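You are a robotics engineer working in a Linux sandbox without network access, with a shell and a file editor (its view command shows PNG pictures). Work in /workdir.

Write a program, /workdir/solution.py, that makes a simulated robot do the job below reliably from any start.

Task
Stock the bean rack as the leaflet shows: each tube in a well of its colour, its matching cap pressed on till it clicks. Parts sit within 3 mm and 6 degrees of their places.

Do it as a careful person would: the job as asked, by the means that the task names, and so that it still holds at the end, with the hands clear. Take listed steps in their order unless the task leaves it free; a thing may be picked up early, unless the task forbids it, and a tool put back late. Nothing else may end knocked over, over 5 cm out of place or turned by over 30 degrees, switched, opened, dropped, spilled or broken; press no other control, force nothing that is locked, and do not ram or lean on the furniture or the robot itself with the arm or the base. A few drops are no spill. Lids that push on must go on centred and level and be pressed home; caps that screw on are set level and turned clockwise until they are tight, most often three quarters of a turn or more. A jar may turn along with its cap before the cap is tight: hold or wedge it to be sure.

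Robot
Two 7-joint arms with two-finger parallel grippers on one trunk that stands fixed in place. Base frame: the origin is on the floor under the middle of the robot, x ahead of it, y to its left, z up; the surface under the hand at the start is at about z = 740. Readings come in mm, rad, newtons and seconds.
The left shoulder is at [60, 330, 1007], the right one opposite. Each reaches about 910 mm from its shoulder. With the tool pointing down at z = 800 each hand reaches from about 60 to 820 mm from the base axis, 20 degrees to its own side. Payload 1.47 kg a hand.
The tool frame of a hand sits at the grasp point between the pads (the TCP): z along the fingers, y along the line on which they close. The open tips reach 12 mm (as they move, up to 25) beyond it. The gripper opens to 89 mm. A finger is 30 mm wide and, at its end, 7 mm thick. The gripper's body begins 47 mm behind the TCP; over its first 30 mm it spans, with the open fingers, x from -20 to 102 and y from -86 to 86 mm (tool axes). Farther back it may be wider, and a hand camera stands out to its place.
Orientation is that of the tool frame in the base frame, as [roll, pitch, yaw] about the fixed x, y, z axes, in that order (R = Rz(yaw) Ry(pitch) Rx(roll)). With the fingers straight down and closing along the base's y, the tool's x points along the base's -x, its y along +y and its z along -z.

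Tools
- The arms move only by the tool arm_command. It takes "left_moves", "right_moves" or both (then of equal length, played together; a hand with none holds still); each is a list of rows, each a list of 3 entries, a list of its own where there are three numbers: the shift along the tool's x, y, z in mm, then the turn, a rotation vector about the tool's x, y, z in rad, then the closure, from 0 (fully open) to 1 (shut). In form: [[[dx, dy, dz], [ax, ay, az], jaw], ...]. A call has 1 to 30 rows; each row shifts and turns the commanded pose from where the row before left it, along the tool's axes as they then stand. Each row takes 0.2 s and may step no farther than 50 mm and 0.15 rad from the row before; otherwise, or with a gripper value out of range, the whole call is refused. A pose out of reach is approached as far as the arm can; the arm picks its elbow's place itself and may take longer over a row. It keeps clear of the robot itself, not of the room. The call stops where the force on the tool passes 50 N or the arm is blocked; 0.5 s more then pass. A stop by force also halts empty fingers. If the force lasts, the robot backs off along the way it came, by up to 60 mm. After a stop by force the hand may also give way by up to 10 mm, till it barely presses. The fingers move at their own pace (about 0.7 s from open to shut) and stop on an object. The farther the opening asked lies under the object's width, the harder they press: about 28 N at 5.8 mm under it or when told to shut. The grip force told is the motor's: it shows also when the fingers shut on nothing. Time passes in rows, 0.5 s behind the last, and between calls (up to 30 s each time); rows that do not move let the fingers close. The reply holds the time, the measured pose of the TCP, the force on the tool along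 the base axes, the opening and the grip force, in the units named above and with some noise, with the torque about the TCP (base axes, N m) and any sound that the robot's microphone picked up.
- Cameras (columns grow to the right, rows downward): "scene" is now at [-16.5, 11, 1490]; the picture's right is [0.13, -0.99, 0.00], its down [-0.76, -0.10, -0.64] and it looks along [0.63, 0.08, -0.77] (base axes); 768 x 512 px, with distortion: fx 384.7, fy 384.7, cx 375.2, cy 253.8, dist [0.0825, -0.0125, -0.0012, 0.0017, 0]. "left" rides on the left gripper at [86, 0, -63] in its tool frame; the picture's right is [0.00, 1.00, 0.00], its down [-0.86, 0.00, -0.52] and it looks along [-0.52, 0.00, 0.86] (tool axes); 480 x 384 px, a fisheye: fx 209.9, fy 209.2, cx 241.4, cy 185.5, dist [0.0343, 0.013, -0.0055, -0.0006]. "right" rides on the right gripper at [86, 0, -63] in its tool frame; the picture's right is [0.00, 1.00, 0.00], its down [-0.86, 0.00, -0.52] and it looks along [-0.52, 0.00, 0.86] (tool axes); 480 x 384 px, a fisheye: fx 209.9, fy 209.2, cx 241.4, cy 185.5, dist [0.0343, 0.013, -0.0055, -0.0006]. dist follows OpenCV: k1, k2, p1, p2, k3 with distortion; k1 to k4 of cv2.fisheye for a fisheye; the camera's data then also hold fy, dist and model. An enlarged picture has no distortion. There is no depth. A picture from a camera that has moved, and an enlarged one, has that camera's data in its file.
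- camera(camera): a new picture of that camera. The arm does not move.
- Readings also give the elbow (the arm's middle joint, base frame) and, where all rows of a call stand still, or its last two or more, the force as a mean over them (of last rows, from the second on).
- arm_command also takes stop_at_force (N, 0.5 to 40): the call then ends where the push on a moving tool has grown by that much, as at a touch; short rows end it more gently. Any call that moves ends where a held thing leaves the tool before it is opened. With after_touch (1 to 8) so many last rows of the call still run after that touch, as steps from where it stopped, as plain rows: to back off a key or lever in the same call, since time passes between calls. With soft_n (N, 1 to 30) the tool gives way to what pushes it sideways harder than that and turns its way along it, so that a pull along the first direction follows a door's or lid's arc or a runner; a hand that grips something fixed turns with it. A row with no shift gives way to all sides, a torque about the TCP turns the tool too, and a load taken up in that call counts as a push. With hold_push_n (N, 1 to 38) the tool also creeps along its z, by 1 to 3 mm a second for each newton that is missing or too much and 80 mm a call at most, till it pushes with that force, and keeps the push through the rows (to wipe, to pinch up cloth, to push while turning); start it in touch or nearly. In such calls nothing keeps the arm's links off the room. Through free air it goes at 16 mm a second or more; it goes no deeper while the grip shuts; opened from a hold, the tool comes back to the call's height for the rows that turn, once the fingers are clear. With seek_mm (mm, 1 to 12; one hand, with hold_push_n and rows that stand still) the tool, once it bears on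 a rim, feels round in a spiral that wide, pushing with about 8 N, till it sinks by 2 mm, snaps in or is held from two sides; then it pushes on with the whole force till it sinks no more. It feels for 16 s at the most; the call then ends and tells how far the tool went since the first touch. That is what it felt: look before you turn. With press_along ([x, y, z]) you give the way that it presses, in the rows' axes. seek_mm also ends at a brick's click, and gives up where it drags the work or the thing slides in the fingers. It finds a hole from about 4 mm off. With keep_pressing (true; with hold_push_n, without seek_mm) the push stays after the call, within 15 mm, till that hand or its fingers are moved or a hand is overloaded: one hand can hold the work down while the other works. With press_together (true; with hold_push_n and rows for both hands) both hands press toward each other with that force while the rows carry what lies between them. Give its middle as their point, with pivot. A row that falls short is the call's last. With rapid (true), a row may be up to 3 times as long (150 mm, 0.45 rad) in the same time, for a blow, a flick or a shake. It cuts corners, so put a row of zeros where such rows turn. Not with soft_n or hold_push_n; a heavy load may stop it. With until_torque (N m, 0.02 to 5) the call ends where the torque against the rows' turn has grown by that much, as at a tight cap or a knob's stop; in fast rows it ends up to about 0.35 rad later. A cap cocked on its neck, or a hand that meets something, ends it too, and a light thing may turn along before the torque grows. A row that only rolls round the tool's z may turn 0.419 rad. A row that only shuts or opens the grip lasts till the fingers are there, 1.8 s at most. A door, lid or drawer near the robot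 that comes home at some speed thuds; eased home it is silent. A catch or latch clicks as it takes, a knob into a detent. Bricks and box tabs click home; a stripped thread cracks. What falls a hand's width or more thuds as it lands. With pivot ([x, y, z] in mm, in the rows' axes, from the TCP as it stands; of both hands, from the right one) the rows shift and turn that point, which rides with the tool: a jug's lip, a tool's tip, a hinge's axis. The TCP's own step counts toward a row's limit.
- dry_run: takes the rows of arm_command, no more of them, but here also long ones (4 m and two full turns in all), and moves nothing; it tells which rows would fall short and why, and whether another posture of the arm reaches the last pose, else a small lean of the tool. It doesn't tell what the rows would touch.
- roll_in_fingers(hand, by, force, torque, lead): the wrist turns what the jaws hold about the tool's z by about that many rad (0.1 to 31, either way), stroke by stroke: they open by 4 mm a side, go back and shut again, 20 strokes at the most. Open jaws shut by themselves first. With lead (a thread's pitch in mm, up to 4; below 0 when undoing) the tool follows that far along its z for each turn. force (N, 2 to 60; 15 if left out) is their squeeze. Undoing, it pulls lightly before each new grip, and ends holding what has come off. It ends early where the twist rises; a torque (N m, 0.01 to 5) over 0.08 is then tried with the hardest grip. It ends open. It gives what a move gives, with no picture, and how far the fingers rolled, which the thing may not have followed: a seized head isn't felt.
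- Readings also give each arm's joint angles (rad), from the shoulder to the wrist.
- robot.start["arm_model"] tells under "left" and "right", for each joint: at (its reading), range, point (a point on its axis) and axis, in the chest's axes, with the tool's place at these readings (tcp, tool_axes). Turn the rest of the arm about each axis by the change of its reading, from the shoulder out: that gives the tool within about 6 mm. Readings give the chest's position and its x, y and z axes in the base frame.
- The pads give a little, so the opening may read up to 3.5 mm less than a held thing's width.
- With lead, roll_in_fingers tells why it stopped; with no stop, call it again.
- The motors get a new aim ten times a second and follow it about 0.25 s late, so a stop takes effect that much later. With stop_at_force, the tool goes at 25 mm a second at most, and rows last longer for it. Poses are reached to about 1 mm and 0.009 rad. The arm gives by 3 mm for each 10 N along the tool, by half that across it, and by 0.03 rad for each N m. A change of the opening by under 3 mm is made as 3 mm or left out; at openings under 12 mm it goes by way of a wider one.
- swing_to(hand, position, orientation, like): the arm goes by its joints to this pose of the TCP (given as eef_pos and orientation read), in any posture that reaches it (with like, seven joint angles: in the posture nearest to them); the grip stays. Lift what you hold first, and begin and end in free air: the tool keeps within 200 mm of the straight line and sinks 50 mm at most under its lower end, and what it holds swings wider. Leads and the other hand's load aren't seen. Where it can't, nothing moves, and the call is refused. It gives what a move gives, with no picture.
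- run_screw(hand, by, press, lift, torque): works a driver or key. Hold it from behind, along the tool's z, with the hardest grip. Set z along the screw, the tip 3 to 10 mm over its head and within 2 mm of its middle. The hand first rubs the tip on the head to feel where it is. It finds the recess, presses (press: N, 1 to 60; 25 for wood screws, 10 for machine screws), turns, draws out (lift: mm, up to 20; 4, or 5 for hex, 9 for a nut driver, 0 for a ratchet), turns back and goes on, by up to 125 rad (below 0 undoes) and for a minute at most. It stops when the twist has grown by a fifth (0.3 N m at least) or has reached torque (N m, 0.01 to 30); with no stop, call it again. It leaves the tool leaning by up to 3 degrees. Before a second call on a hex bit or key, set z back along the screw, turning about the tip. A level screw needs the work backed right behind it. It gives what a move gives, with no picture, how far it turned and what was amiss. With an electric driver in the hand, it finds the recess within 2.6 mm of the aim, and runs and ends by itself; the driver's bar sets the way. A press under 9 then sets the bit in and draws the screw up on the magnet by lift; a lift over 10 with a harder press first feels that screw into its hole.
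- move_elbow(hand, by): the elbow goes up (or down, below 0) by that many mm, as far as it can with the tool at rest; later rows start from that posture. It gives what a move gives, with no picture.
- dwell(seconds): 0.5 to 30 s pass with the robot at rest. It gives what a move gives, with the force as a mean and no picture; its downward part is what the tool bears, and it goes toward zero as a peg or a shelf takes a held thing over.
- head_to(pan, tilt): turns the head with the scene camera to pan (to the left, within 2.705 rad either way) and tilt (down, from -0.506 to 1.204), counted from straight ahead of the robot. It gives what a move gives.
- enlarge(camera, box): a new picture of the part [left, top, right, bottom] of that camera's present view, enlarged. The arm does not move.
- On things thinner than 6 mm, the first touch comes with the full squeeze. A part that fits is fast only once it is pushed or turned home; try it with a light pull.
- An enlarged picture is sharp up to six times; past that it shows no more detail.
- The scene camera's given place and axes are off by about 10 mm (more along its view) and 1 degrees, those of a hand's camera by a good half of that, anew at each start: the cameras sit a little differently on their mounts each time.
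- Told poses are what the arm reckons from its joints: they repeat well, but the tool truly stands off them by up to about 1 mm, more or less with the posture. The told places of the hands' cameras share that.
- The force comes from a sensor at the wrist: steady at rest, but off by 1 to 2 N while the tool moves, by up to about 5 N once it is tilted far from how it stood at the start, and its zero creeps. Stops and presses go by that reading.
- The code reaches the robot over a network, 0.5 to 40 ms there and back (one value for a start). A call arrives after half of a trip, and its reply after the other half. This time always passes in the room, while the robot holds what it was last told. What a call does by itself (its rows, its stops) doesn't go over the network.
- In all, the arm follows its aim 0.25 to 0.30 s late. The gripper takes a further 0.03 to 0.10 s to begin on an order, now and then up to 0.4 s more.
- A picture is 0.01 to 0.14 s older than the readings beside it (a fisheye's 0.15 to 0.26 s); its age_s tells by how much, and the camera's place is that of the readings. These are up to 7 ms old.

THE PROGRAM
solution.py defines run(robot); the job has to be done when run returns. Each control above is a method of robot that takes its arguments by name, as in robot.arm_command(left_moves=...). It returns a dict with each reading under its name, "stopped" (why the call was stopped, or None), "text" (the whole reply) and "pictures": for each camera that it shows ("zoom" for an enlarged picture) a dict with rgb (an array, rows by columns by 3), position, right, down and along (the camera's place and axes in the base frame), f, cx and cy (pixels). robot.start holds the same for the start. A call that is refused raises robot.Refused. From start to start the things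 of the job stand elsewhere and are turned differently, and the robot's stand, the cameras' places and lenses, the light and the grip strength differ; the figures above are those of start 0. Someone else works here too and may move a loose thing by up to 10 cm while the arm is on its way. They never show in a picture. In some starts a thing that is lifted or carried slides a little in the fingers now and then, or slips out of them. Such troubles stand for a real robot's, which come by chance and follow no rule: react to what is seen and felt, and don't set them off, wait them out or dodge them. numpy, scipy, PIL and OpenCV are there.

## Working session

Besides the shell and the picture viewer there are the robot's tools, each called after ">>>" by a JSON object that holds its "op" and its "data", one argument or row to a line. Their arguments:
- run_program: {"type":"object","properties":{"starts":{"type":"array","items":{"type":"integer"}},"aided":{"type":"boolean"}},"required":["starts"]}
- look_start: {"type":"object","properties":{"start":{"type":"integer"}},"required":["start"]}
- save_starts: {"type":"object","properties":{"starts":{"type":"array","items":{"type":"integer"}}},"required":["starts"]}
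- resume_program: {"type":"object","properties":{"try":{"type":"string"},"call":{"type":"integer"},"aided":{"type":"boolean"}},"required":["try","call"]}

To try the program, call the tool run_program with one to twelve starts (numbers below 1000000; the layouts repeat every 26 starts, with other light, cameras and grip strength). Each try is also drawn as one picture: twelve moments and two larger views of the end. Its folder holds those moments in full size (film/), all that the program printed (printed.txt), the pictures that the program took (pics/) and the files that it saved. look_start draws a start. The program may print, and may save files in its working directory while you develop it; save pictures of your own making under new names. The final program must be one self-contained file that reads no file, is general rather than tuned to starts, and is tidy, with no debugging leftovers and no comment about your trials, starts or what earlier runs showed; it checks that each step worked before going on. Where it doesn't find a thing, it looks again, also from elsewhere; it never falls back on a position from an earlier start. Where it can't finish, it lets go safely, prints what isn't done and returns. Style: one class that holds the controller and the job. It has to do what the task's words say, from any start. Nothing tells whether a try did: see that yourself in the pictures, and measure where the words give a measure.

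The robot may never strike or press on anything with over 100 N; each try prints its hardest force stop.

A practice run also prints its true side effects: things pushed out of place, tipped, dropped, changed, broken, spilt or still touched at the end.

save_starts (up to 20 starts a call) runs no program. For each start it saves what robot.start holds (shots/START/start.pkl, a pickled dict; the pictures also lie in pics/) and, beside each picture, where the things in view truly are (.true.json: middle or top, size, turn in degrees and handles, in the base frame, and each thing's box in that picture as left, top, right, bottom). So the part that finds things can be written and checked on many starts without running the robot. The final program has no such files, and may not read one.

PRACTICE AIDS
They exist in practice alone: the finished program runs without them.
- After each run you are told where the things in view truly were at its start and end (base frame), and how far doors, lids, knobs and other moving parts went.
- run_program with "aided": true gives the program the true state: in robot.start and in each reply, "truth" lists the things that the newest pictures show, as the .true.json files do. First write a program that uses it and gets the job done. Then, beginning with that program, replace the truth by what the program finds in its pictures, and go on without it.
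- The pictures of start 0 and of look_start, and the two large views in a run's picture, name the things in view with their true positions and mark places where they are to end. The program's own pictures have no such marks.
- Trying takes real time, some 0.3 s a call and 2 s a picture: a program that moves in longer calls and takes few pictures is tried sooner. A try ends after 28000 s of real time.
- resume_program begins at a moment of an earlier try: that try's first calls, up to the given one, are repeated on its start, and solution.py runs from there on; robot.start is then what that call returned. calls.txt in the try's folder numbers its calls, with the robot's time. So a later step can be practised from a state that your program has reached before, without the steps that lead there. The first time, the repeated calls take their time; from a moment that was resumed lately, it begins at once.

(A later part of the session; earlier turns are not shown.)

View /tmp/m0.png

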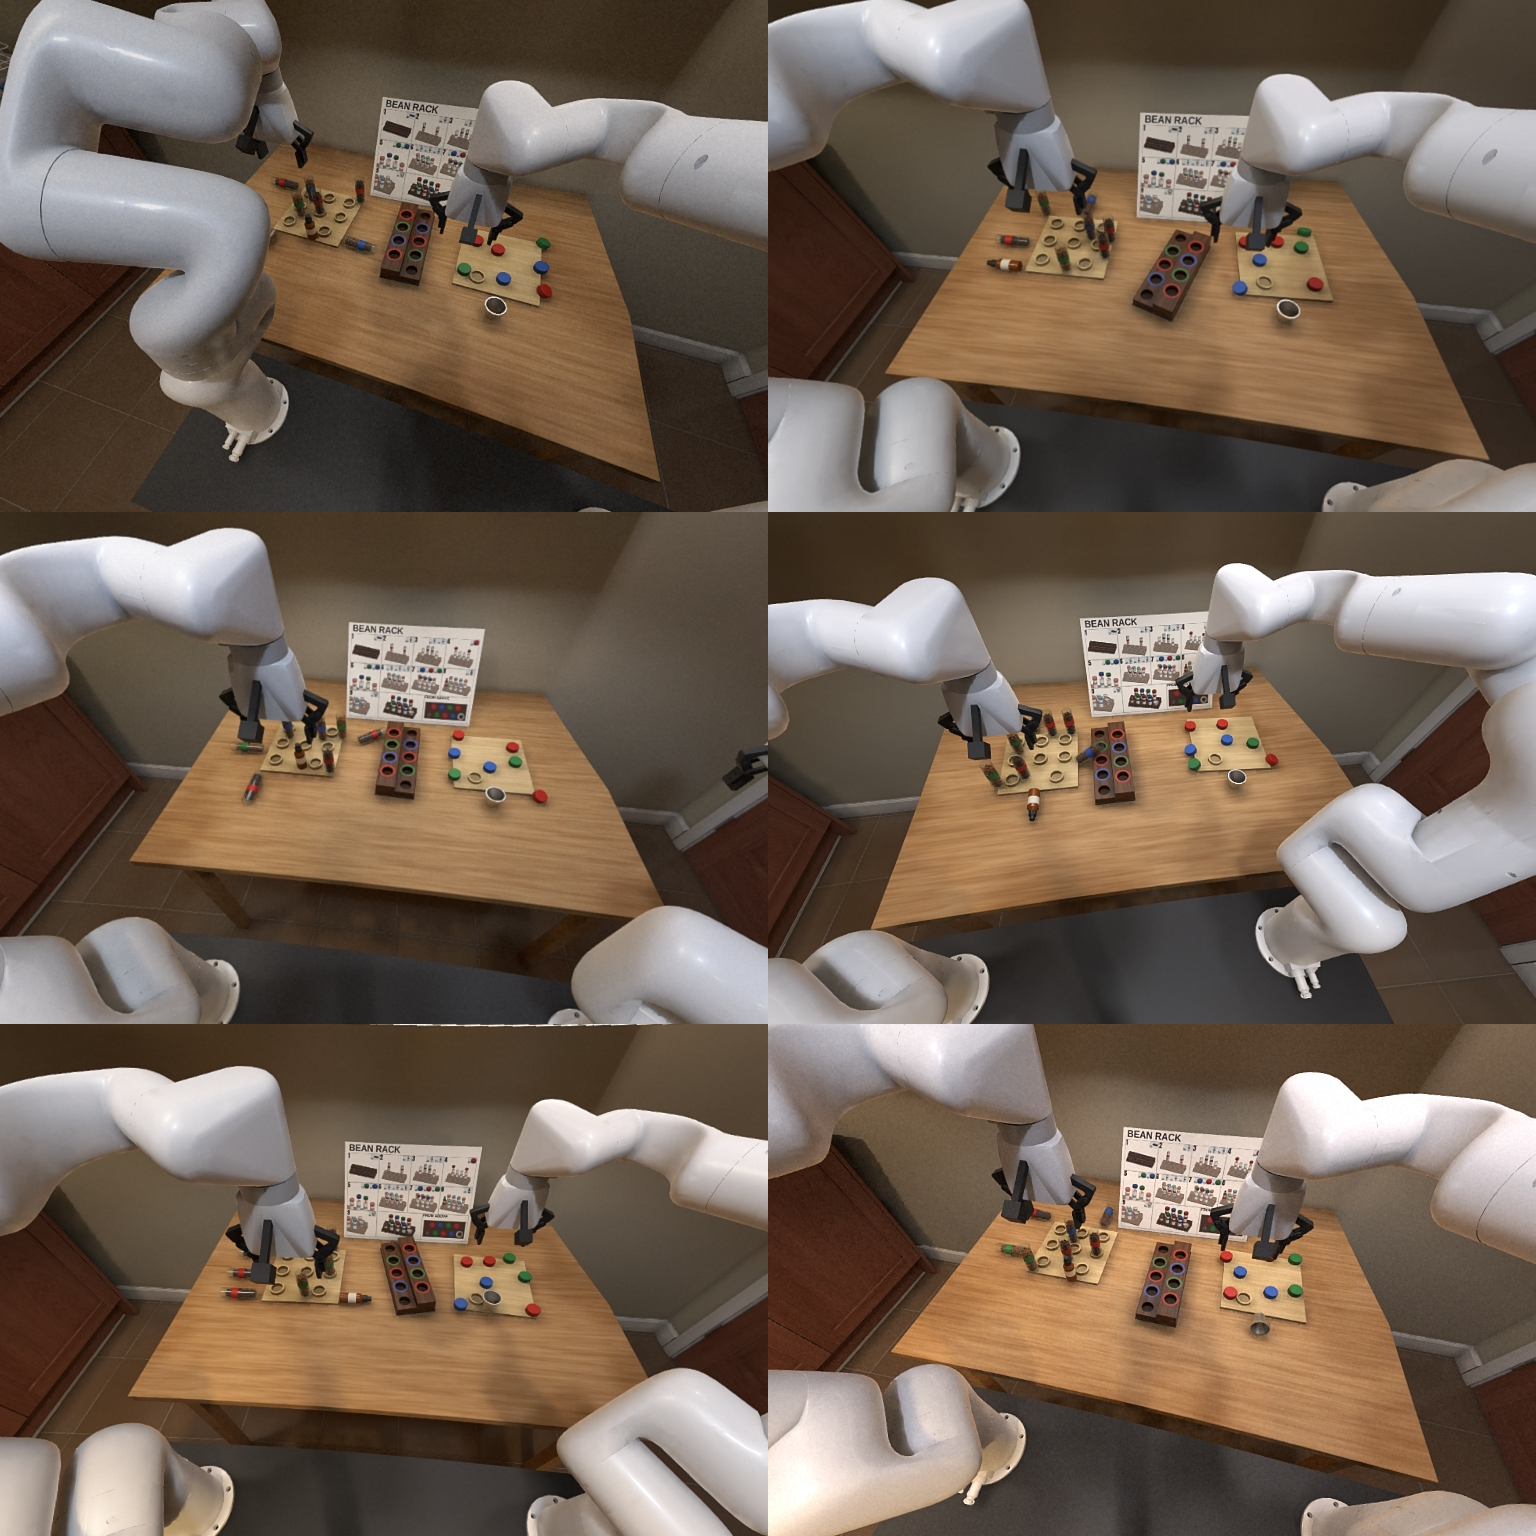

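View /tmp/m1.png

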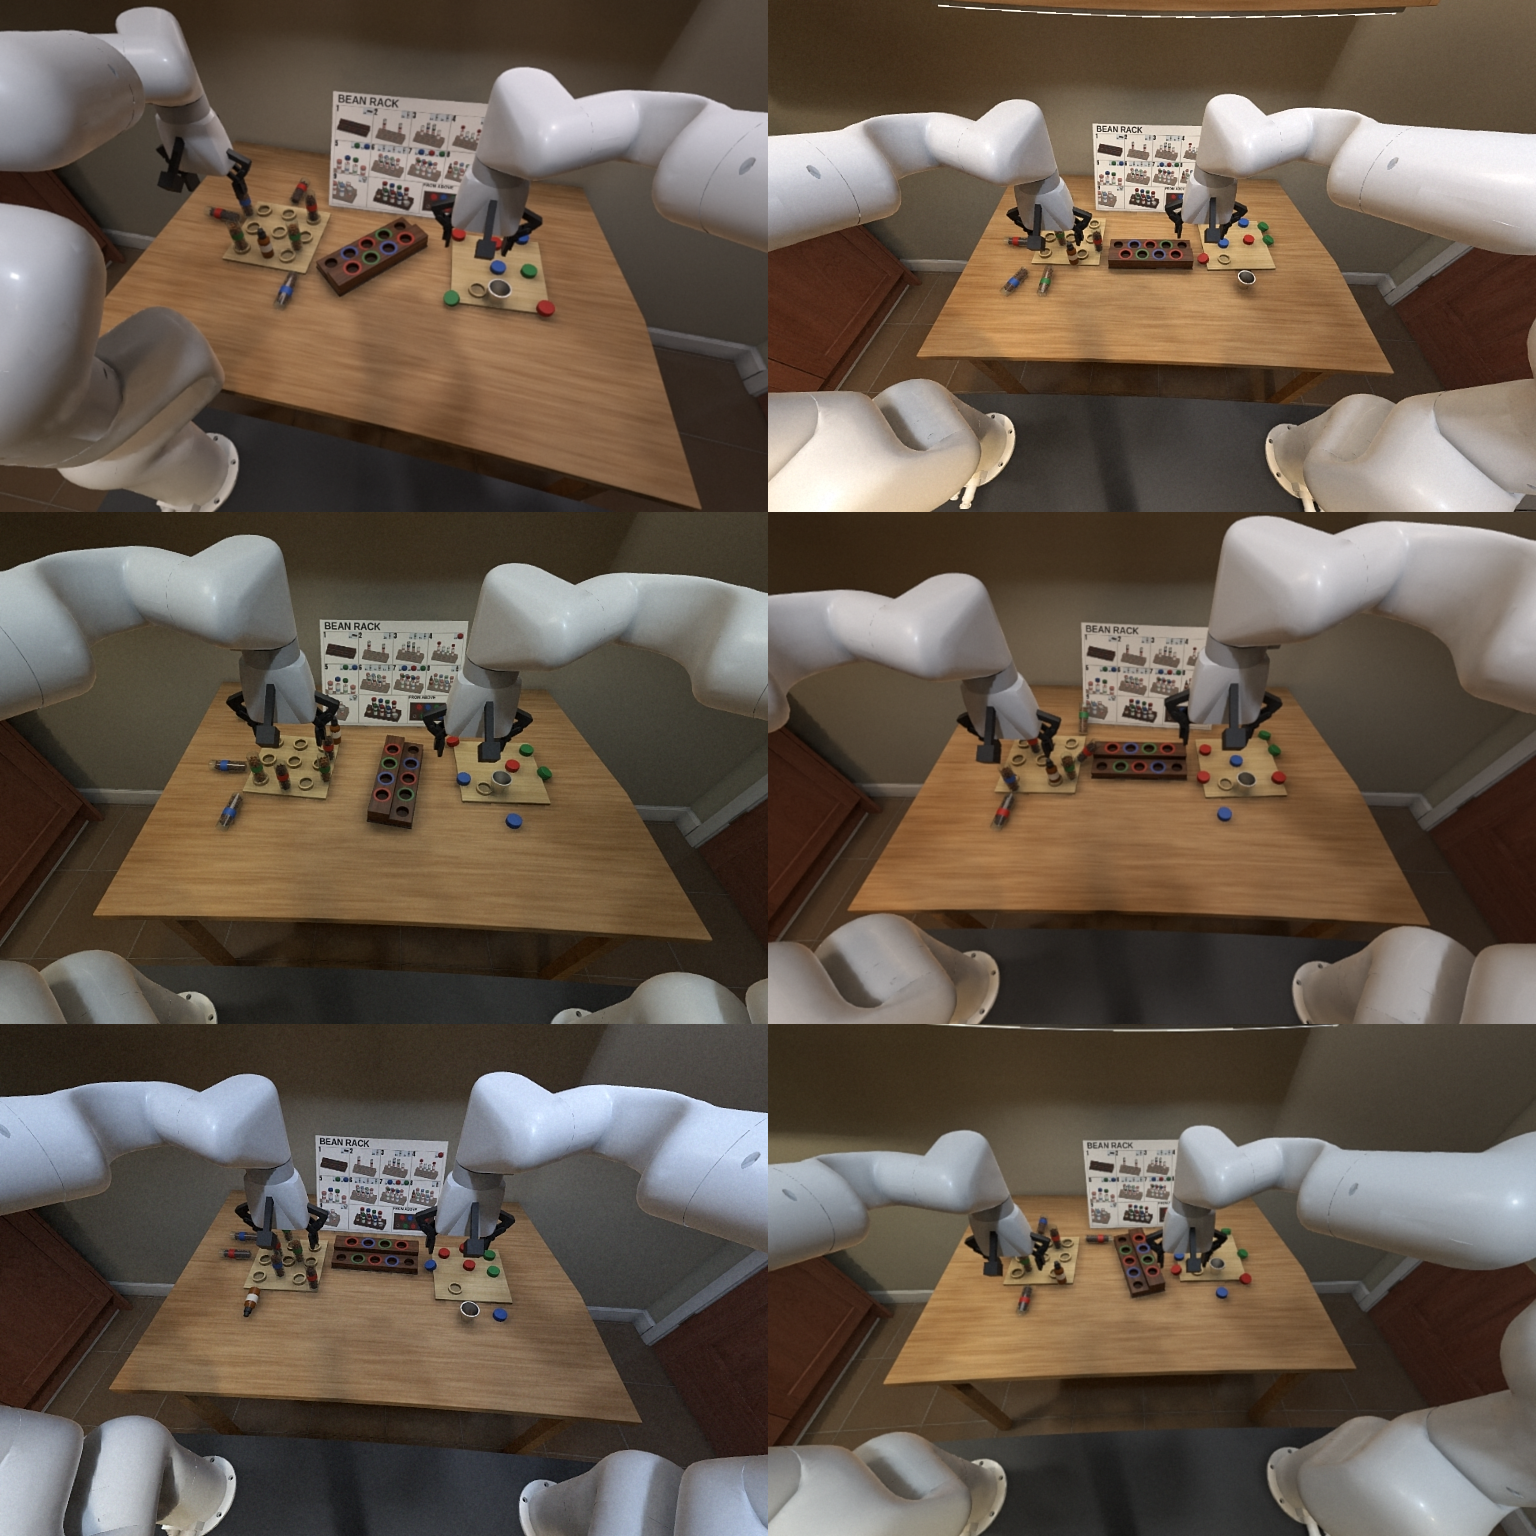

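```bash
cd /workdir; cat > solution.py <<'EOF'
import numpy as np
def run(robot):
    r = robot.enlarge(camera="scene", box=[335, 80, 520, 215])
    print(r["text"])
    p=r["pictures"]["zoom"]
    print({k:(v if k!='rgb' else v.shape) for k,v in p.items()})
    robot.enlarge(camera="scene", box=[335, 85, 435, 155])
    robot.enlarge(camera="scene", box=[420, 85, 520, 155])
    robot.enlarge(camera="scene", box=[335, 140, 435, 215])
    robot.enlarge(camera="scene", box=[420, 140, 520, 215])
    robot.enlarge(camera="scene", box=[340, 210, 460, 330])
    robot.enlarge(camera="scene", box=[200, 200, 380, 320])
    robot.enlarge(camera="scene", box=[460, 210, 600, 330])
    r=robot.camera(camera="left")
    print(r["text"], r.keys())
    print(robot.start.get("truth"))
    print([a for a in dir(robot) if not a.startswith('_')])
EOF
```

```text
(no output)
```

>>> {"op": "run_program", "data": {
  "starts": [0],
  "aided": true
}}

```text
start 0: the program ran to its end; ended at 0 s after 9 calls; force stops 0; side effects: none; picture: runs/003_start0/film.png
truly, at the start (base frame, mm): tube rack middle [549.0, 35.0, 763.0], turned 172.0 degrees; bean tube middle [760.0, 223.0, 785.0], turned -68.0 degrees; bean tube middle [729.0, 490.0, 755.0], turned -5.0 degrees; bean tube middle [499.0, 227.0, 799.0], turned -24.0 degrees; bean tube middle [661.0, 413.0, 799.0], turned -13.0 degrees; bean tube middle [431.0, 423.0, 755.0], turned -96.0 degrees; bean tube middle [563.0, 158.0, 755.0], turned -2.0 degrees; bean tube middle [714.0, 290.0, 799.0], turned -14.0 degrees; dosing funnel middle [586.0, -263.0, 773.0], turned -23.0 degrees; bean mister middle [432.0, 351.0, 755.0], turned 84.0 degrees; tube cap middle [513.0, -180.0, 758.0], turned -159.0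 degrees; tube cap middle [573.0, -193.0, 758.0], turned 180.0 degrees; tube cap middle [609.0, -376.0, 756.0], turned 96.0 degrees; tube cap middle [540.0, -332.0, 758.0], turned -90.0 degrees; tube cap middle [680.0, -332.0, 758.0], turned -90.0 degrees; tube cap middle [693.0, -205.0, 758.0], turned 88.0 degrees
truly, at the end (base frame, mm): tube rack middle [549.0, 35.0, 763.0], turned 172.0 degrees; bean tube middle [760.0, 223.0, 785.0], turned -68.0 degrees; bean tube middle [729.0, 490.0, 755.0], turned -5.0 degrees; bean tube middle [499.0, 227.0, 799.0], turned -24.0 degrees; bean tube middle [661.0, 413.0, 799.0], turned -13.0 degrees; bean tube middle [431.0, 423.0, 755.0], turned -96.0 degrees; bean tube middle [563.0, 158.0, 755.0], turned -2.0 degrees; bean tube middle [714.0, 290.0, 799.0], turned -14.0 degrees; dosing funnel middle [586.0, -263.0, 773.0], turned -23.0 degrees; bean mister middle [432.0, 351.0, 755.0], turned 84.0 degrees; tube cap middle [513.0, -180.0, 758.0], turned -159.0 degrees; tube cap middle [573.0, -193.0, 758.0], turned 180.0 degrees; tube cap middle [609.0, -376.0, 756.0], turned 96.0 degrees; tube cap middle [540.0, -332.0, 758.0], turned -90.0 degrees; tube cap middle [680.0, -332.0, 758.0], turned -90.0 degrees; tube cap middle [693.0, -205.0, 758.0], turned 88.0 degrees
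  0.    ]), 'down': array([-0.7642, -0.0981, -0.6375]), 'along': array([ 0.6323,  0.0811, -0.7705]), 'f': 1486.4, 'cx': 185.6, 'cy': 659.7, 'age_s': 0.07, 'rgb': (512, 768, 3)}
taken dict_keys(['stopped', 'text', 'taken', 'truth', 'pictures'])
[{'name': 'tube rack', 'centre': [549.0, 35.0, 763.0], 'size': [276.0, 112.0, 46.0], 'yaw': 172.0, 'tilt': 0, 'foot_top_z': [740.0, 786.0]}, {'name': 'bean tube', 'centre': [760.0, 223.0, 785.0], 'size': [30.0, 30.0, 98.0], 'yaw': -68.0, 'tilt': 44, 'foot_top_z': [735.0, 835.0]}, {'name': 'bean tube', 'centre': [729.0, 490.0, 755.0], 'size': [30.0, 30.0, 98.0], 'yaw': -5.0, 'tilt': 90, 'foot_top_z': [737.0, 772.0]}, {'name': 'bean tube', 'centre': [499.0, 227.0, 799.0], 'size': [30.0, 30.0, 98.0], 'yaw': -24.0, 'tilt': 0, 'foot_top_z': [750.0, 848.0]}, {'name': 'bean tube', 'centre': [661.0, 413.0, 799.0], 'size': [30.0, 30.0, 98.0], 'yaw': -13.0, 'tilt': 0, 'foot_top_z': [750.0, 848.0]}, {'name': 'bean tube', 'centre': [431.0, 423.0, 755.0], 'size': [30.0, 30.0, 98.0], 'yaw': -96.0, 'tilt': 90, 'foot_top_z': [735.0, 775.0]}, {'name': 'bean tube', 'centre': [563.0, 158.0, 755.0], 'size': [30.0, 30.0, 98.0], 'yaw': -2.0, 'tilt': 90, 'foot_top_z': [734.0, 776.0]}, {'name': 'bean tube', 'centre': [714.0, 290.0, 799.0], 'size': [30.0, 30.0, 98.0], 'yaw': -14.0, 'tilt': 0, 'foot_top_z': [750.0, 848.0]}, {'name': 'dosing funnel', 'centre': [586.0, -263.0, 773.0], 'size': [50.0, 50.0, 46.0], 'yaw': -23.0, 'tilt': 0, 'foot_top_z': [750.0, 796.0]}, {'name': 'bean mister', 'centre': [432.0, 351.0, 755.0], 'size': [30.0, 30.0, 92.0], 'yaw': 84.0, 'tilt': 90, 'foot_top_z': [735.0, 775.0]}, {'name': 'tube cap', 'centre': [513.0, -180.0, 758.0], 'size': [36.0, 36.0, 17.0], 'yaw': -159.0, 'tilt': 0, 'foot_top_z': [750.0, 767.0]}, {'name': 'tube cap',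 'centre': [573.0, -193.0, 758.0], 'size': [36.0, 36.0, 17.0], 'yaw': 180.0, 'tilt': 0, 'foot_top_z': [750.0, 767.0]}, {'name': 'tube cap', 'centre': [609.0, -376.0, 756.0], 'size': [36.0, 36.0, 17.0], 'yaw': 96.0, 'tilt': 30, 'foot_top_z': [739.0, 773.0]}, {'name': 'tube cap', 'centre': [540.0, -332.0, 758.0], 'size': [36.0, 36.0, 17.0], 'yaw': -90.0, 'tilt': 0, 'foot_top_z': [750.0, 767.0]}, {'name': 'tube cap', 'centre': [680.0, -332.0, 758.0], 'size': [36.0, 36.0, 17.0], 'yaw': -90.0, 'tilt': 0, 'foot_top_z': [750.0, 767.0]}, {'name': 'tube cap', 'centre': [693.0, -205.0, 758.0], 'size': [36.0, 36.0, 17.0], 'yaw': 88.0, 'tilt': 0, 'foot_top_z': [750.0, 767.0]}]
['Refused', 'start']
```

```bash
cd /workdir; ls -R runs/003_start0; cat runs/003_start0/printed.txt | cut -c1-400; cat runs/003_start0/calls.txt
```

```text
runs/003_start0:
calls.txt
film
film.png
pics
printed.txt
solution.py

runs/003_start0/film:
00_0s.png
01_0s.png
02_0s.png
03_0s.png
04_0s.png
05_0s.png
06_0s.png
07_0s.png
08_0s.png
09_0s.png
10_0s.png
11_0s.png

runs/003_start0/pics:
000_left.json
000_left.png
000_right.json
000_right.png
000_scene.json
000_scene.png
001_zoom.json
001_zoom.png
002_zoom.json
002_zoom.png
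003_zoom.json
003_zoom.png
004_zoom.json
004_zoom.png
005_zoom.json
005_zoom.png
006_zoom.json
006_zoom.png
007_zoom.json
007_zoom.png
008_zoom.json
008_zoom.png
009_left.json
009_left.png
3.86 times; it has an f, cx and cy of its own
{'position': array([ -16.5,   11. , 1490. ]), 'right': array([ 0.1273, -0.9919,  0.    ]), 'down': array([-0.7642, -0.0981, -0.6375]), 'along': array([ 0.6323,  0.0811, -0.7705]), 'f': 1486.4, 'cx': 185.6, 'cy': 659.7, 'age_s': 0.07, 'rgb': (512, 768, 3)}
taken dict_keys(['stopped', 'text', 'taken', 'truth', 'pictures'])
[{'name': 'tube rack', 'centre': [549.0, 35.0, 763.0], 'size': [276.0, 112.0, 46.0], 'yaw': 172.0, 'tilt': 0, 'foot_top_z': [740.0, 786.0]}, {'name': 'bean tube', 'centre': [760.0, 223.0, 785.0], 'size': [30.0, 30.0, 98.0], 'yaw': -68.0, 'tilt': 44, 'foot_top_z': [735.0, 835.0]}, {'name': 'bean tube', 'centre': [729.0, 490.0, 755.0], 'size': [30.0, 30.0, 98.0], 'yaw': -5.0, 'tilt': 90, 'foot_top_z
['Refused', 'start']
1 0.1 s enlarge
2 0.1 s enlarge
3 0.1 s enlarge
4 0.2 s enlarge
5 0.2 s enlarge
6 0.3 s enlarge
7 0.3 s enlarge
8 0.4 s enlarge
9 0.4 s camera
```

View /workdir/runs/003_start0/film.png

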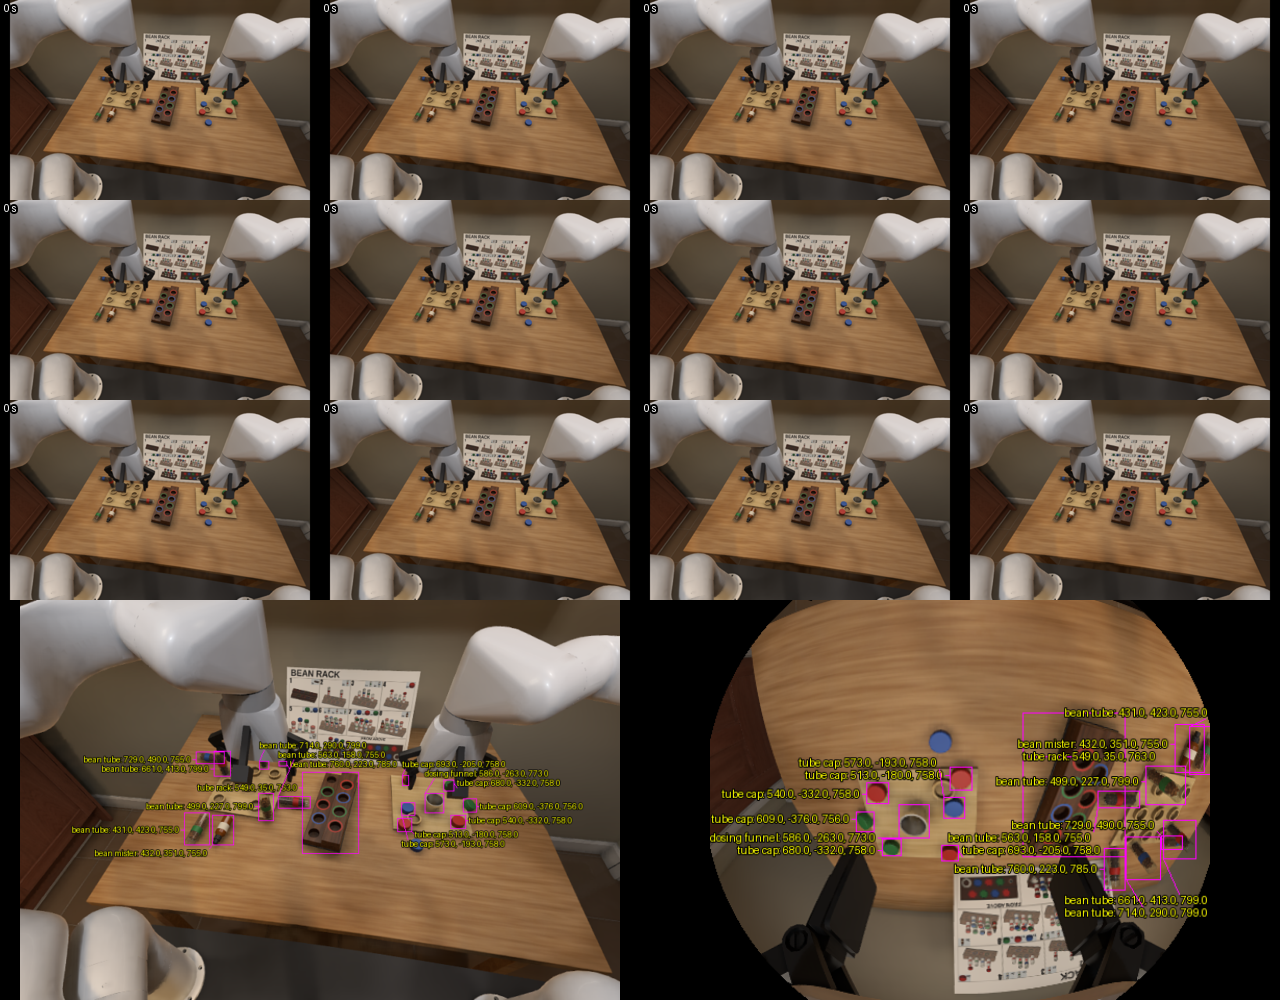

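View /workdir/runs/003_start0/pics/001_zoom.png

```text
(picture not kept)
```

```bash
cd /workdir; python3 -c "
from PIL import Image
for k,ids in enumerate([[2,3,4,5],[6,7,8]]):
    M=Image.new('RGB',(768*2,512*2))
    for i,j in enumerate(ids): M.paste(Image.open(f'runs/003_start0/pics/00{j}_zoom.png'),((i%2)*768,(i//2)*512))
    M.save(f'/tmp/m{k}.png')
"
```

```text
(no output)
```

View /tmp/m0.png

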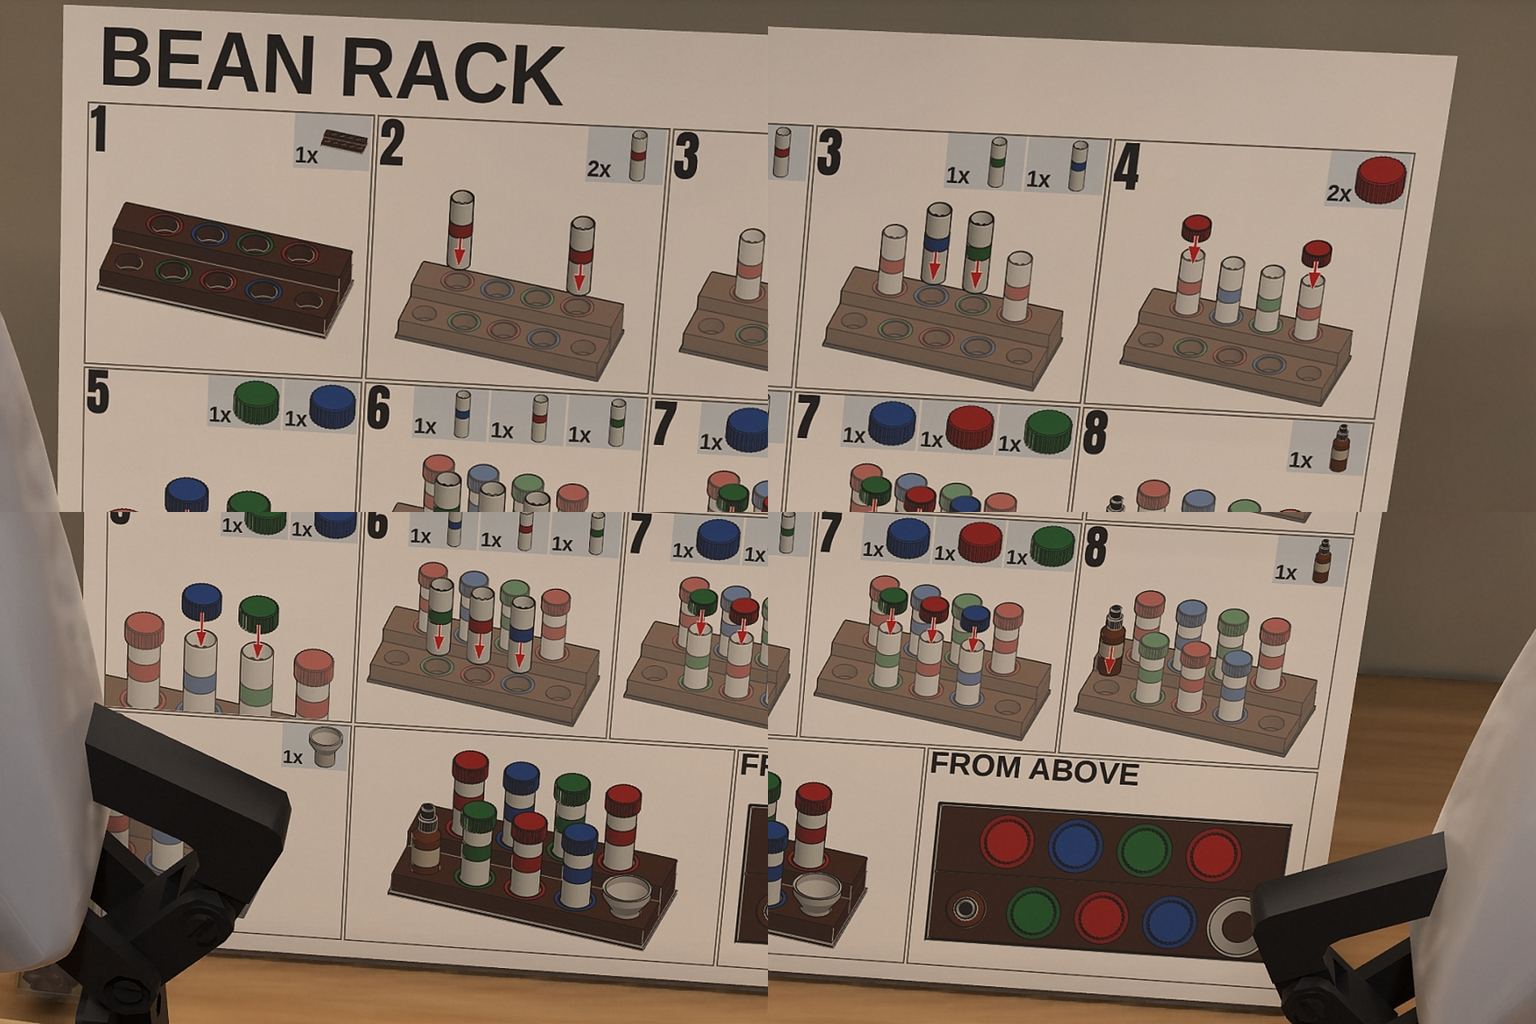

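View /tmp/m1.png

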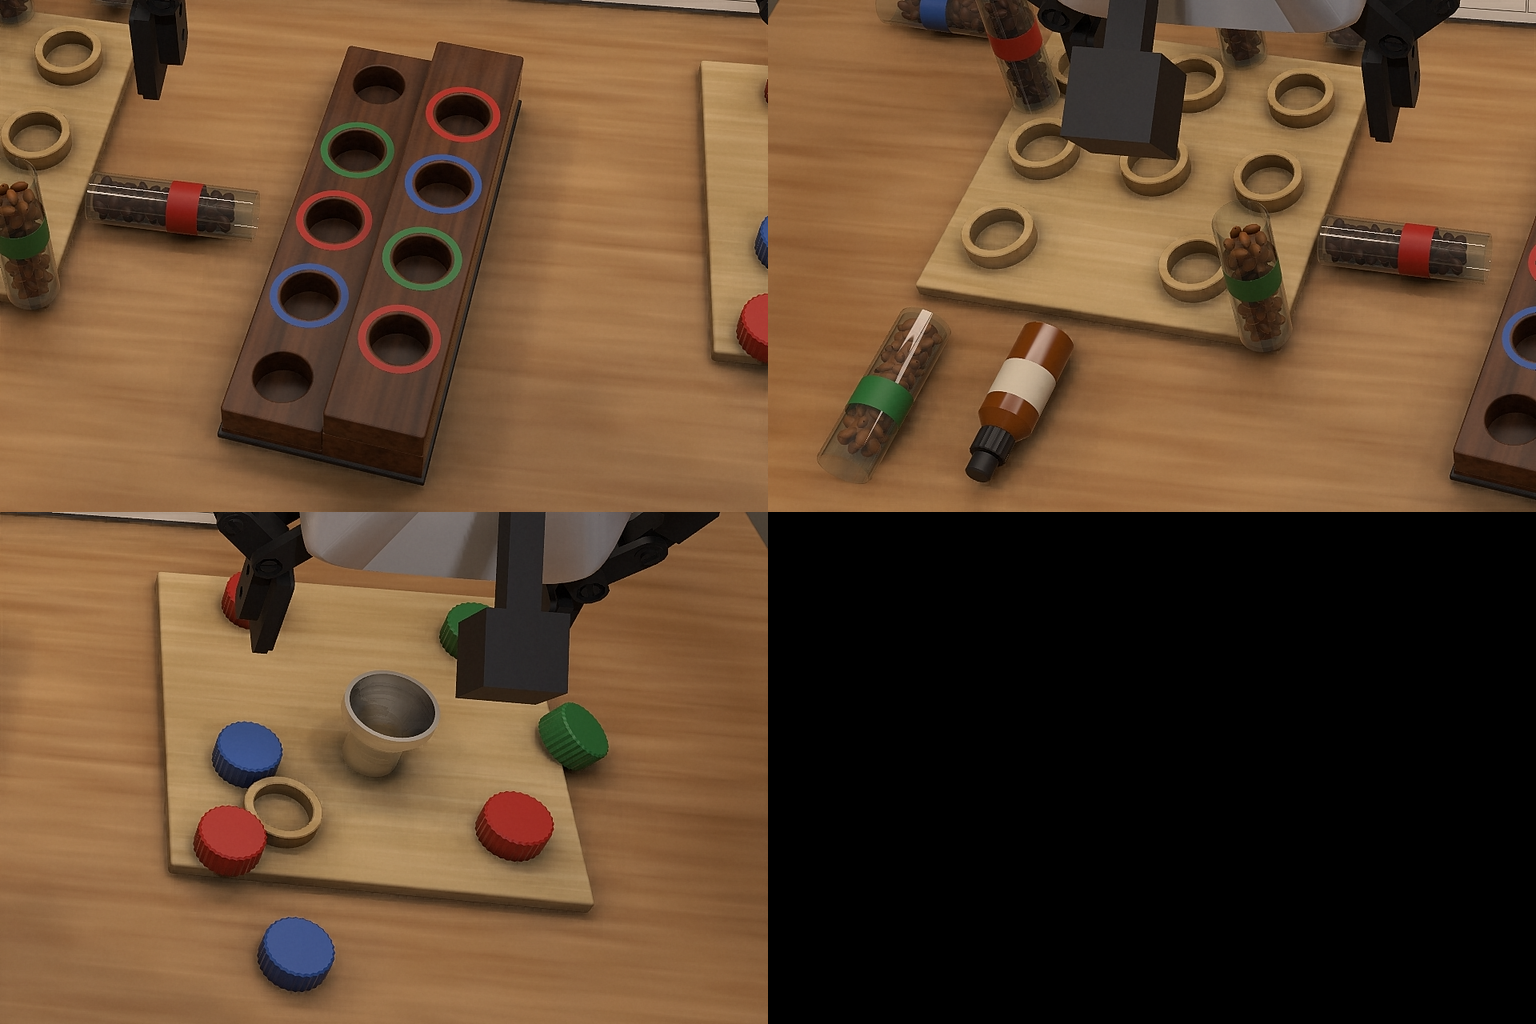

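```bash
cd /workdir; mkdir -p dev; cat > dev/base.py <<'EOF'
import time, pickle
import numpy as np
from scipy.spatial.transform import Rotation as Rot
np.set_printoptions(precision=3, suppress=True, linewidth=150)
def tool(yaw, tilt=0.0):
    """tool x (camera side) points to azimuth yaw; tilt>0 leans tool z toward that azimuth"""
    h=np.array([np.cos(yaw),np.sin(yaw),0]); Z=np.array([0,0,1.])
    z=-Z*np.cos(tilt)+h*np.sin(tilt); x=h*np.cos(tilt)+Z*np.sin(tilt)
    return np.c_[x,np.cross(z,x),z]
class B:
    def __init__(s, robot):
        s.r=robot; s.st=dict(robot.start); s.jaw={'left':0.,'right':0.}; s.log=[]
    def call(s, name, **k):
        t=time.time()
        r=getattr(s.r,name)(**k)
        s.st.update({a:b for a,b in r.items() if a!='pictures'})
        s.dt=time.time()-t
        return r
    def pose(s,h):
        return np.array(s.st[h+'_eef_pos']), Rot.from_euler('xyz',s.st[h+'_orientation']).as_matrix()
    def rows(s,h,p1,R1,step=40,rstep=0.14,jaw=None):
        p0,R0=s.pose(h)
        w=Rot.from_matrix(R0.T@R1).as_rotvec()
        n=int(max(1,np.ceil(np.linalg.norm(p1-p0)/step),np.ceil(np.linalg.norm(w)/rstep)))
        out=[];R=R0
        if jaw is not None: s.jaw[h]=jaw
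        for i in range(n):
            out.append([(R.T@(p1-p0)/n).tolist(),(w/n).tolist(),s.jaw[h]])
            R=R@Rot.from_rotvec(w/n).as_matrix()
        return out
    def move(s,h,p1,R1=None,step=40,jaw=None,**k):
        p1=np.array(p1,float)
        if R1 is None: R1=s.pose(h)[1]
        rows=s.rows(h,p1,R1,step,jaw=jaw)
        for i in range(0,len(rows),30):
            r=s.call('arm_command',**{h+'_moves':rows[i:i+30]},**k)
            if r['stopped']: break
        p,R=s.pose(h)
        print('move',h,p1,'err',p-p1,Rot.from_matrix(R@R1.T).as_rotvec(),r['stopped'],'%.1fs'%s.dt,'F',s.st[h+'_ft_force'],'w',s.st[h+'_grip_width'],list(r.get('pictures',{})))
        return r
    def grip(s,h,jaw):
        s.jaw[h]=jaw
        r=s.call('arm_command',**{h+'_moves':[[[0,0,0],[0,0,0],jaw]]})
        print('grip',jaw,s.st[h+'_grip_width'],s.st[h+'_grip_force'])
        return r
    def swing(s,h,p,R,like=None):
        k={} if like is None else {'like':list(map(float,like))}
        r=s.call('swing_to',hand=h,position=list(map(float,p)),orientation=Rot.from_matrix(R).as_euler('xyz').tolist(),**k)
        print('swing',h,s.st[h+'_eef_pos'],s.st[h+'_joint angles'],r['stopped'],'%.1fs'%s.dt)
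        return r
    def keep(s,r,tag=''):
        for c,p in r['pictures'].items():
            s.log.append(dict(tag=tag,cam=c,pic=p,st={a:b for a,b in s.st.items() if a not in('pictures','arm_model','text')}))
    def pic(s,cam,tag=''):
        r=s.call('camera',camera=cam); s.keep(r,tag); return r['pictures'][cam]
    def zoom(s,cam,box,tag=''):
        r=s.call('enlarge',camera=cam,box=list(box)); s.keep(r,tag+':'+cam); return r['pictures']['zoom']
    def save(s):
        pickle.dump(s.log,open('log.pkl','wb'))
EOF
cat > dev/t1.py <<'EOF'
def run(robot):
    b=B(robot)
    r=b.move('right',[300,-330,1050])
    print(r['text']); print([k for k in r])
    r=b.call('dry_run',right_moves=[[[-800,0,0],[0,0,0],0]])
    print('DRY',r, b.dt)
    r=b.call('dry_run',right_moves=[[[0,0,0],[0,0,2.5],0],[[0,0,0],[0,0,-2.5],0],[[0,0,0],[0,0,-2.5],0]])
    print('DRY',r, b.dt)
    r=b.call('dry_run',right_moves=[[[0,0,10],[0,0,0],0]])
    print('DRY',r, b.dt)
    r=b.swing('left',[400,200,1000],tool(0),like=[0,0,0,1.5,0,1.5,0])
    print(r['text'])
    b.pic('scene'); print(b.dt)
    b.pic('left'); print(b.dt)
    b.move('left',[560,35,900],tool(0))
    b.pic('left'); b.zoom('left',[120,60,360,330]); print(b.dt)
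    b.zoom('left',[0,0,480,384])
    b.zoom('left',[200,150,280,214])
    b.move('left',[560,35,900],tool(-np.pi/2))
    b.pic('left'); b.zoom('left',[80,80,400,300])
    b.pic('scene')
    for j in [0.25,0.5,0.65,0.8,1.0]:
        b.grip('left',j)
        b.pic('left')
    b.save()
EOF
cat dev/base.py dev/t1.py > solution.py
```

```text
(no output)
```

>>> {"op": "run_program", "data": {
  "starts": [0]
}}

```text
start 0: the program ran to its end; ended at 16 s after 26 calls; force stops 0; side effects: none; picture: runs/004_start0/film.png
truly, at the start (base frame, mm): tube rack middle [549.0, 35.0, 763.0], turned 172.0 degrees; bean tube middle [760.0, 223.0, 785.0], turned -68.0 degrees; bean tube middle [729.0, 490.0, 755.0], turned -5.0 degrees; bean tube middle [499.0, 227.0, 799.0], turned -24.0 degrees; bean tube middle [661.0, 413.0, 799.0], turned -13.0 degrees; bean tube middle [431.0, 423.0, 755.0], turned -96.0 degrees; bean tube middle [563.0, 158.0, 755.0], turned -2.0 degrees; bean tube middle [714.0, 290.0, 799.0], turned -14.0 degrees; dosing funnel middle [586.0, -263.0, 773.0], turned -23.0 degrees; bean mister middle [432.0, 351.0, 755.0], turned 84.0 degrees; tube cap middle [513.0, -180.0, 758.0], turned -159.0 degrees; tube cap middle [573.0, -193.0, 758.0], turned 180.0 degrees; tube cap middle [609.0, -376.0, 756.0], turned 96.0 degrees; tube cap middle [540.0, -332.0, 758.0], turned -90.0 degrees; tube cap middle [680.0, -332.0, 758.0], turned -90.0 degrees; tube cap middle [693.0, -205.0, 758.0], turned 88.0 degrees
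truly, at the end (base frame, mm): tube rack middle [549.0, 35.0, 763.0], turned 172.0 degrees; bean tube middle [760.0, 223.0, 785.0], turned -68.0 degrees; bean tube middle [729.0, 490.0, 755.0], turned -5.0 degrees; bean tube middle [499.0, 227.0, 799.0], turned -24.0 degrees; bean tube middle [661.0, 413.0, 799.0], turned -13.0 degrees; bean tube middle [431.0, 423.0, 755.0], turned -96.0 degrees; bean tube middle [563.0, 158.0, 755.0], turned -2.0 degrees; bean tube middle [714.0, 290.0, 799.0], turned -14.0 degrees; dosing funnel middle [586.0, -263.0, 773.0], turned -23.0 degrees; bean mister middle [432.0, 351.0, 755.0], turned 84.0 degrees; tube cap middle [513.0, -180.0, 758.0], turned -159.0 degrees; tube cap middle [573.0, -193.0, 758.0], turned 180.0 degrees; tube cap middle [609.0, -376.0, 756.0], turned 96.0 degrees; tube cap middle [540.0, -332.0, 758.0], turned -90.0 degrees; tube cap middle [680.0, -332.0, 758.0], turned -90.0 degrees; tube cap middle [693.0, -205.0, 758.0], turned 88.0 degrees
'stopped', 'text', 't', 'left_eef_pos', 'left_orientation', 'left_ft_force', 'left_ft_torque', 'left_grip_width', 'left_grip_force', 'left_joint angles', 'left_elbow', 'right_eef_pos', 'right_orientation', 'right_ft_force', 'right_ft_torque', 'right_grip_width', 'right_grip_force', 'right_joint angles', 'right_elbow', "right joints allow a turn about the tool's z of", 'chest position', 'chest axes', 'head pan, tilt', 'pictures']
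DRY {'stopped': None, 'text': 'right hand would fall short: row 1 (row 1: the arm is stretched; short by 384.0 mm and 0.0 rad; no clear posture reaches the last pose from here)', 'right hand would fall short': 'row 1 (row 1: the arm is stretched; short by 384.0 mm and 0.0 rad; no clear posture reaches the last pose from here)', 'pictures': {}} 0.3347034454345703
DRY {'stopped': None, 'text': "right hand would fall short: row 3 (row 3: the arm would meet the robot's body; short by 0.0 mm and 0.698 rad; another posture of the arm reaches the last pose)", 'right hand would fall short': "row 3 (row 3: the arm would meet the robot's body; short by 0.0 mm and 0.698 rad; another posture of the arm reaches the last pose)", 'pictures': {}} 0.9643654823303223
DRY {'stopped': None, 'text': 'every row is in reach', 'every row is in reach': '', 'pictures': {}} 0.06381344795227051
swing left [400.0, 199.8, 999.5] [0.244, -0.377, 0.106, 2.318, 0.042, 1.203, 0.332] None 2.8s
t: 5.5
left_eef_pos: [400.0, 199.8, 999.5]
left_orientation: [-3.14, 0.001, 0.003]
left_ft_force: [0.2, 0.0, 0.0]
left_ft_torque: [-0.01, 0.03, 0.02]
left_grip_width: 88.8
left_grip_force: 0.0
left_joint angles: [0.244, -0.377, 0.106, 2.318, 0.042, 1.203, 0.332]
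left_elbow: [1.1, 338.9, 1298.9]
right_eef_pos: [300.1, -329.8, 1050.2]
right_orientation: [3.14, 0.0, 3.14]
right_ft_force: [0.0, 0.2, 0.0]
right_ft_torque: [-0.02, 0.01, -0.01]
right_grip_width: 88.8
right_grip_force: 0.1
right_joint angles: [1.04, -1.11, -0.569, 2.431, -0.51, 1.726, -2.463]
right_elbow: [-38.1, -554.1, 1177.1]
chest position: [-0.0, -0.1, 1007.1]
chest axes: [[1.0, 0.0, 0.0], [0.0, 1.0, 0.0], [0.0, 0.0, 1.0]]
head pan, tilt: [0.127, 0.88]
0.913165807723999
0.5678079128265381
move left [560.  35. 900.] err [ 0.  -0.6  0.6] [0.004 0.003 0.003] None 1.4s F [-0.1, 0.0, 0.2] w 88.8 []
0.47326040267944336
move left [560.  35. 900.] err [-0.1  0.1 -0.7] [-0.002 -0.004 -0.007] None 2.0s F [0.1, -0.2, -0.1] w 88.8 []
grip 0.25 66.8 0.2
grip 0.5 44.8 0.0
grip 0.65 30.8 0.0
grip 0.8 18.1 0.1
grip 1.0 0.0 21.9
```

```bash
cd /workdir; d=$(ls -d runs/* | tail -1); ls $d $d/pics; cat $d/printed.txt $d/calls.txt
```

```text
runs/004_start0:
calls.txt
film
film.png
log.pkl
pics
printed.txt
solution.py

runs/004_start0/pics:
000_left.json
000_left.png
000_right.json
000_right.png
000_scene.json
000_scene.png
007_scene.json
007_scene.png
008_left.json
008_left.png
010_left.json
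010_left.png
011_zoom.json
011_zoom.png
012_zoom.json
012_zoom.png
013_zoom.json
013_zoom.png
016_left.json
016_left.png
017_zoom.json
017_zoom.png
018_scene.json
018_scene.png
020_left.json
020_left.png
022_left.json
022_left.png
024_left.json
024_left.png
026_left.json
026_left.png
029_left.json
029_left.png
move right [ 300. -330. 1050.] err [-0.1  0.2 -0.1] [ 0.002 -0.005  0.   ] None 1.2s F [0.2, 0.2, 0.3] w 88.8 []
t: 1.6
left_eef_pos: [360.5, 153.2, 1100.5]
left_orientation: [3.141, 0.0, 3.142]
left_ft_force: [-0.1, 0.0, -0.1]
left_ft_torque: [0.0, -0.01, -0.01]
left_grip_width: 88.8
left_grip_force: 0.1
left_joint angles: [1.061, -0.478, -0.396, 2.07, -0.178, 1.518, -2.426]
left_elbow: [33.0, 420.1, 1288.9]
right_eef_pos: [299.9, -329.8, 1049.9]
right_orientation: [3.138, 0.005, 3.14]
right_ft_force: [0.2, 0.2, 0.3]
right_ft_torque: [-0.04, 0.03, 0.0]
right_grip_width: 88.8
right_grip_force: 0.0
right_joint angles: [1.038, -1.115, -0.567, 2.435, -0.51, 1.723, -2.463]
right_elbow: [-39.3, -554.0, 1175.0]
right joints allow a turn about the tool's z of: [6.283, -1.745]
chest position: [-0.0, -0.1, 1007.1]
chest axes: [[1.0, -0.0001, 0.0], [0.0001, 1.0, 0.0], [0.0, 0.0, 1.0]]
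head pan, tilt: [0.127, 0.88]
['stopped', 'text', 't', 'left_eef_pos', 'left_orientation', 'left_ft_force', 'left_ft_torque', 'left_grip_width', 'left_grip_force', 'left_joint angles', 'left_elbow', 'right_eef_pos', 'right_orientation', 'right_ft_force', 'right_ft_torque', 'right_grip_width', 'right_grip_force', 'right_joint angles', 'right_elbow', "right joints allow a turn about the tool's z of", 'chest position', 'chest axes', 'head pan, tilt', 'pictures']
DRY {'stopped': None, 'text': 'right hand would fall short: row 1 (row 1: the arm is stretched; short by 384.0 mm and 0.0 rad; no clear posture reaches the last pose from here)', 'right hand would fall short': 'row 1 (row 1: the arm is stretched; short by 384.0 mm and 0.0 rad; no clear posture reaches the last pose from here)', 'pictures': {}} 0.3347034454345703
DRY {'stopped': None, 'text': "right hand would fall short: row 3 (row 3: the arm would meet the robot's body; short by 0.0 mm and 0.698 rad; another posture of the arm reaches the last pose)", 'right hand would fall short': "row 3 (row 3: the arm would meet the robot's body; short by 0.0 mm and 0.698 rad; another posture of the arm reaches the last pose)", 'pictures': {}} 0.9643654823303223
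DRY {'stopped': None, 'text': 'every row is in reach', 'every row is in reach': '', 'pictures': {}} 0.06381344795227051
swing left [400.0, 199.8, 999.5] [0.244, -0.377, 0.106, 2.318, 0.042, 1.203, 0.332] None 2.8s
t: 5.5
left_eef_pos: [400.0, 199.8, 999.5]
left_orientation: [-3.14, 0.001, 0.003]
left_ft_force: [0.2, 0.0, 0.0]
left_ft_torque: [-0.01, 0.03, 0.02]
left_grip_width: 88.8
left_grip_force: 0.0
left_joint angles: [0.244, -0.377, 0.106, 2.318, 0.042, 1.203, 0.332]
left_elbow: [1.1, 338.9, 1298.9]
right_eef_pos: [300.1, -329.8, 1050.2]
right_orientation: [3.14, 0.0, 3.14]
right_ft_force: [0.0, 0.2, 0.0]
right_ft_torque: [-0.02, 0.01, -0.01]
right_grip_width: 88.8
right_grip_force: 0.1
right_joint angles: [1.04, -1.11, -0.569, 2.431, -0.51, 1.726, -2.463]
right_elbow: [-38.1, -554.1, 1177.1]
chest position: [-0.0, -0.1, 1007.1]
chest axes: [[1.0, 0.0, 0.0], [0.0, 1.0, 0.0], [0.0, 0.0, 1.0]]
head pan, tilt: [0.127, 0.88]
0.913165807723999
0.5678079128265381
move left [560.  35. 900.] err [ 0.  -0.6  0.6] [0.004 0.003 0.003] None 1.4s F [-0.1, 0.0, 0.2] w 88.8 []
0.47326040267944336
move left [560.  35. 900.] err [-0.1  0.1 -0.7] [-0.002 -0.004 -0.007] None 2.0s F [0.1, -0.2, -0.1] w 88.8 []
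grip 0.25 66.8 0.2
grip 0.5 44.8 0.0
grip 0.65 30.8 0.0
grip 0.8 18.1 0.1
grip 1.0 0.0 21.9
1 1.6 s arm_command
2 1.6 s dry_run
3 1.7 s dry_run
4 1.7 s dry_run
5 5.5 s swing_to
6 5.6 s camera
7 5.6 s camera
8 7.6 s arm_command
9 7.7 s camera
10 7.7 s enlarge
11 7.7 s enlarge
12 7.8 s enlarge
13 10.8 s arm_command
14 10.8 s camera
15 10.8 s enlarge
16 10.9 s camera
17 11.9 s arm_command
18 11.9 s camera
19 13.1 s arm_command
20 13.1 s camera
21 14.1 s arm_command
22 14.2 s camera
23 15.2 s arm_command
24 15.2 s camera
25 16.2 s arm_command
26 16.2 s camera
```

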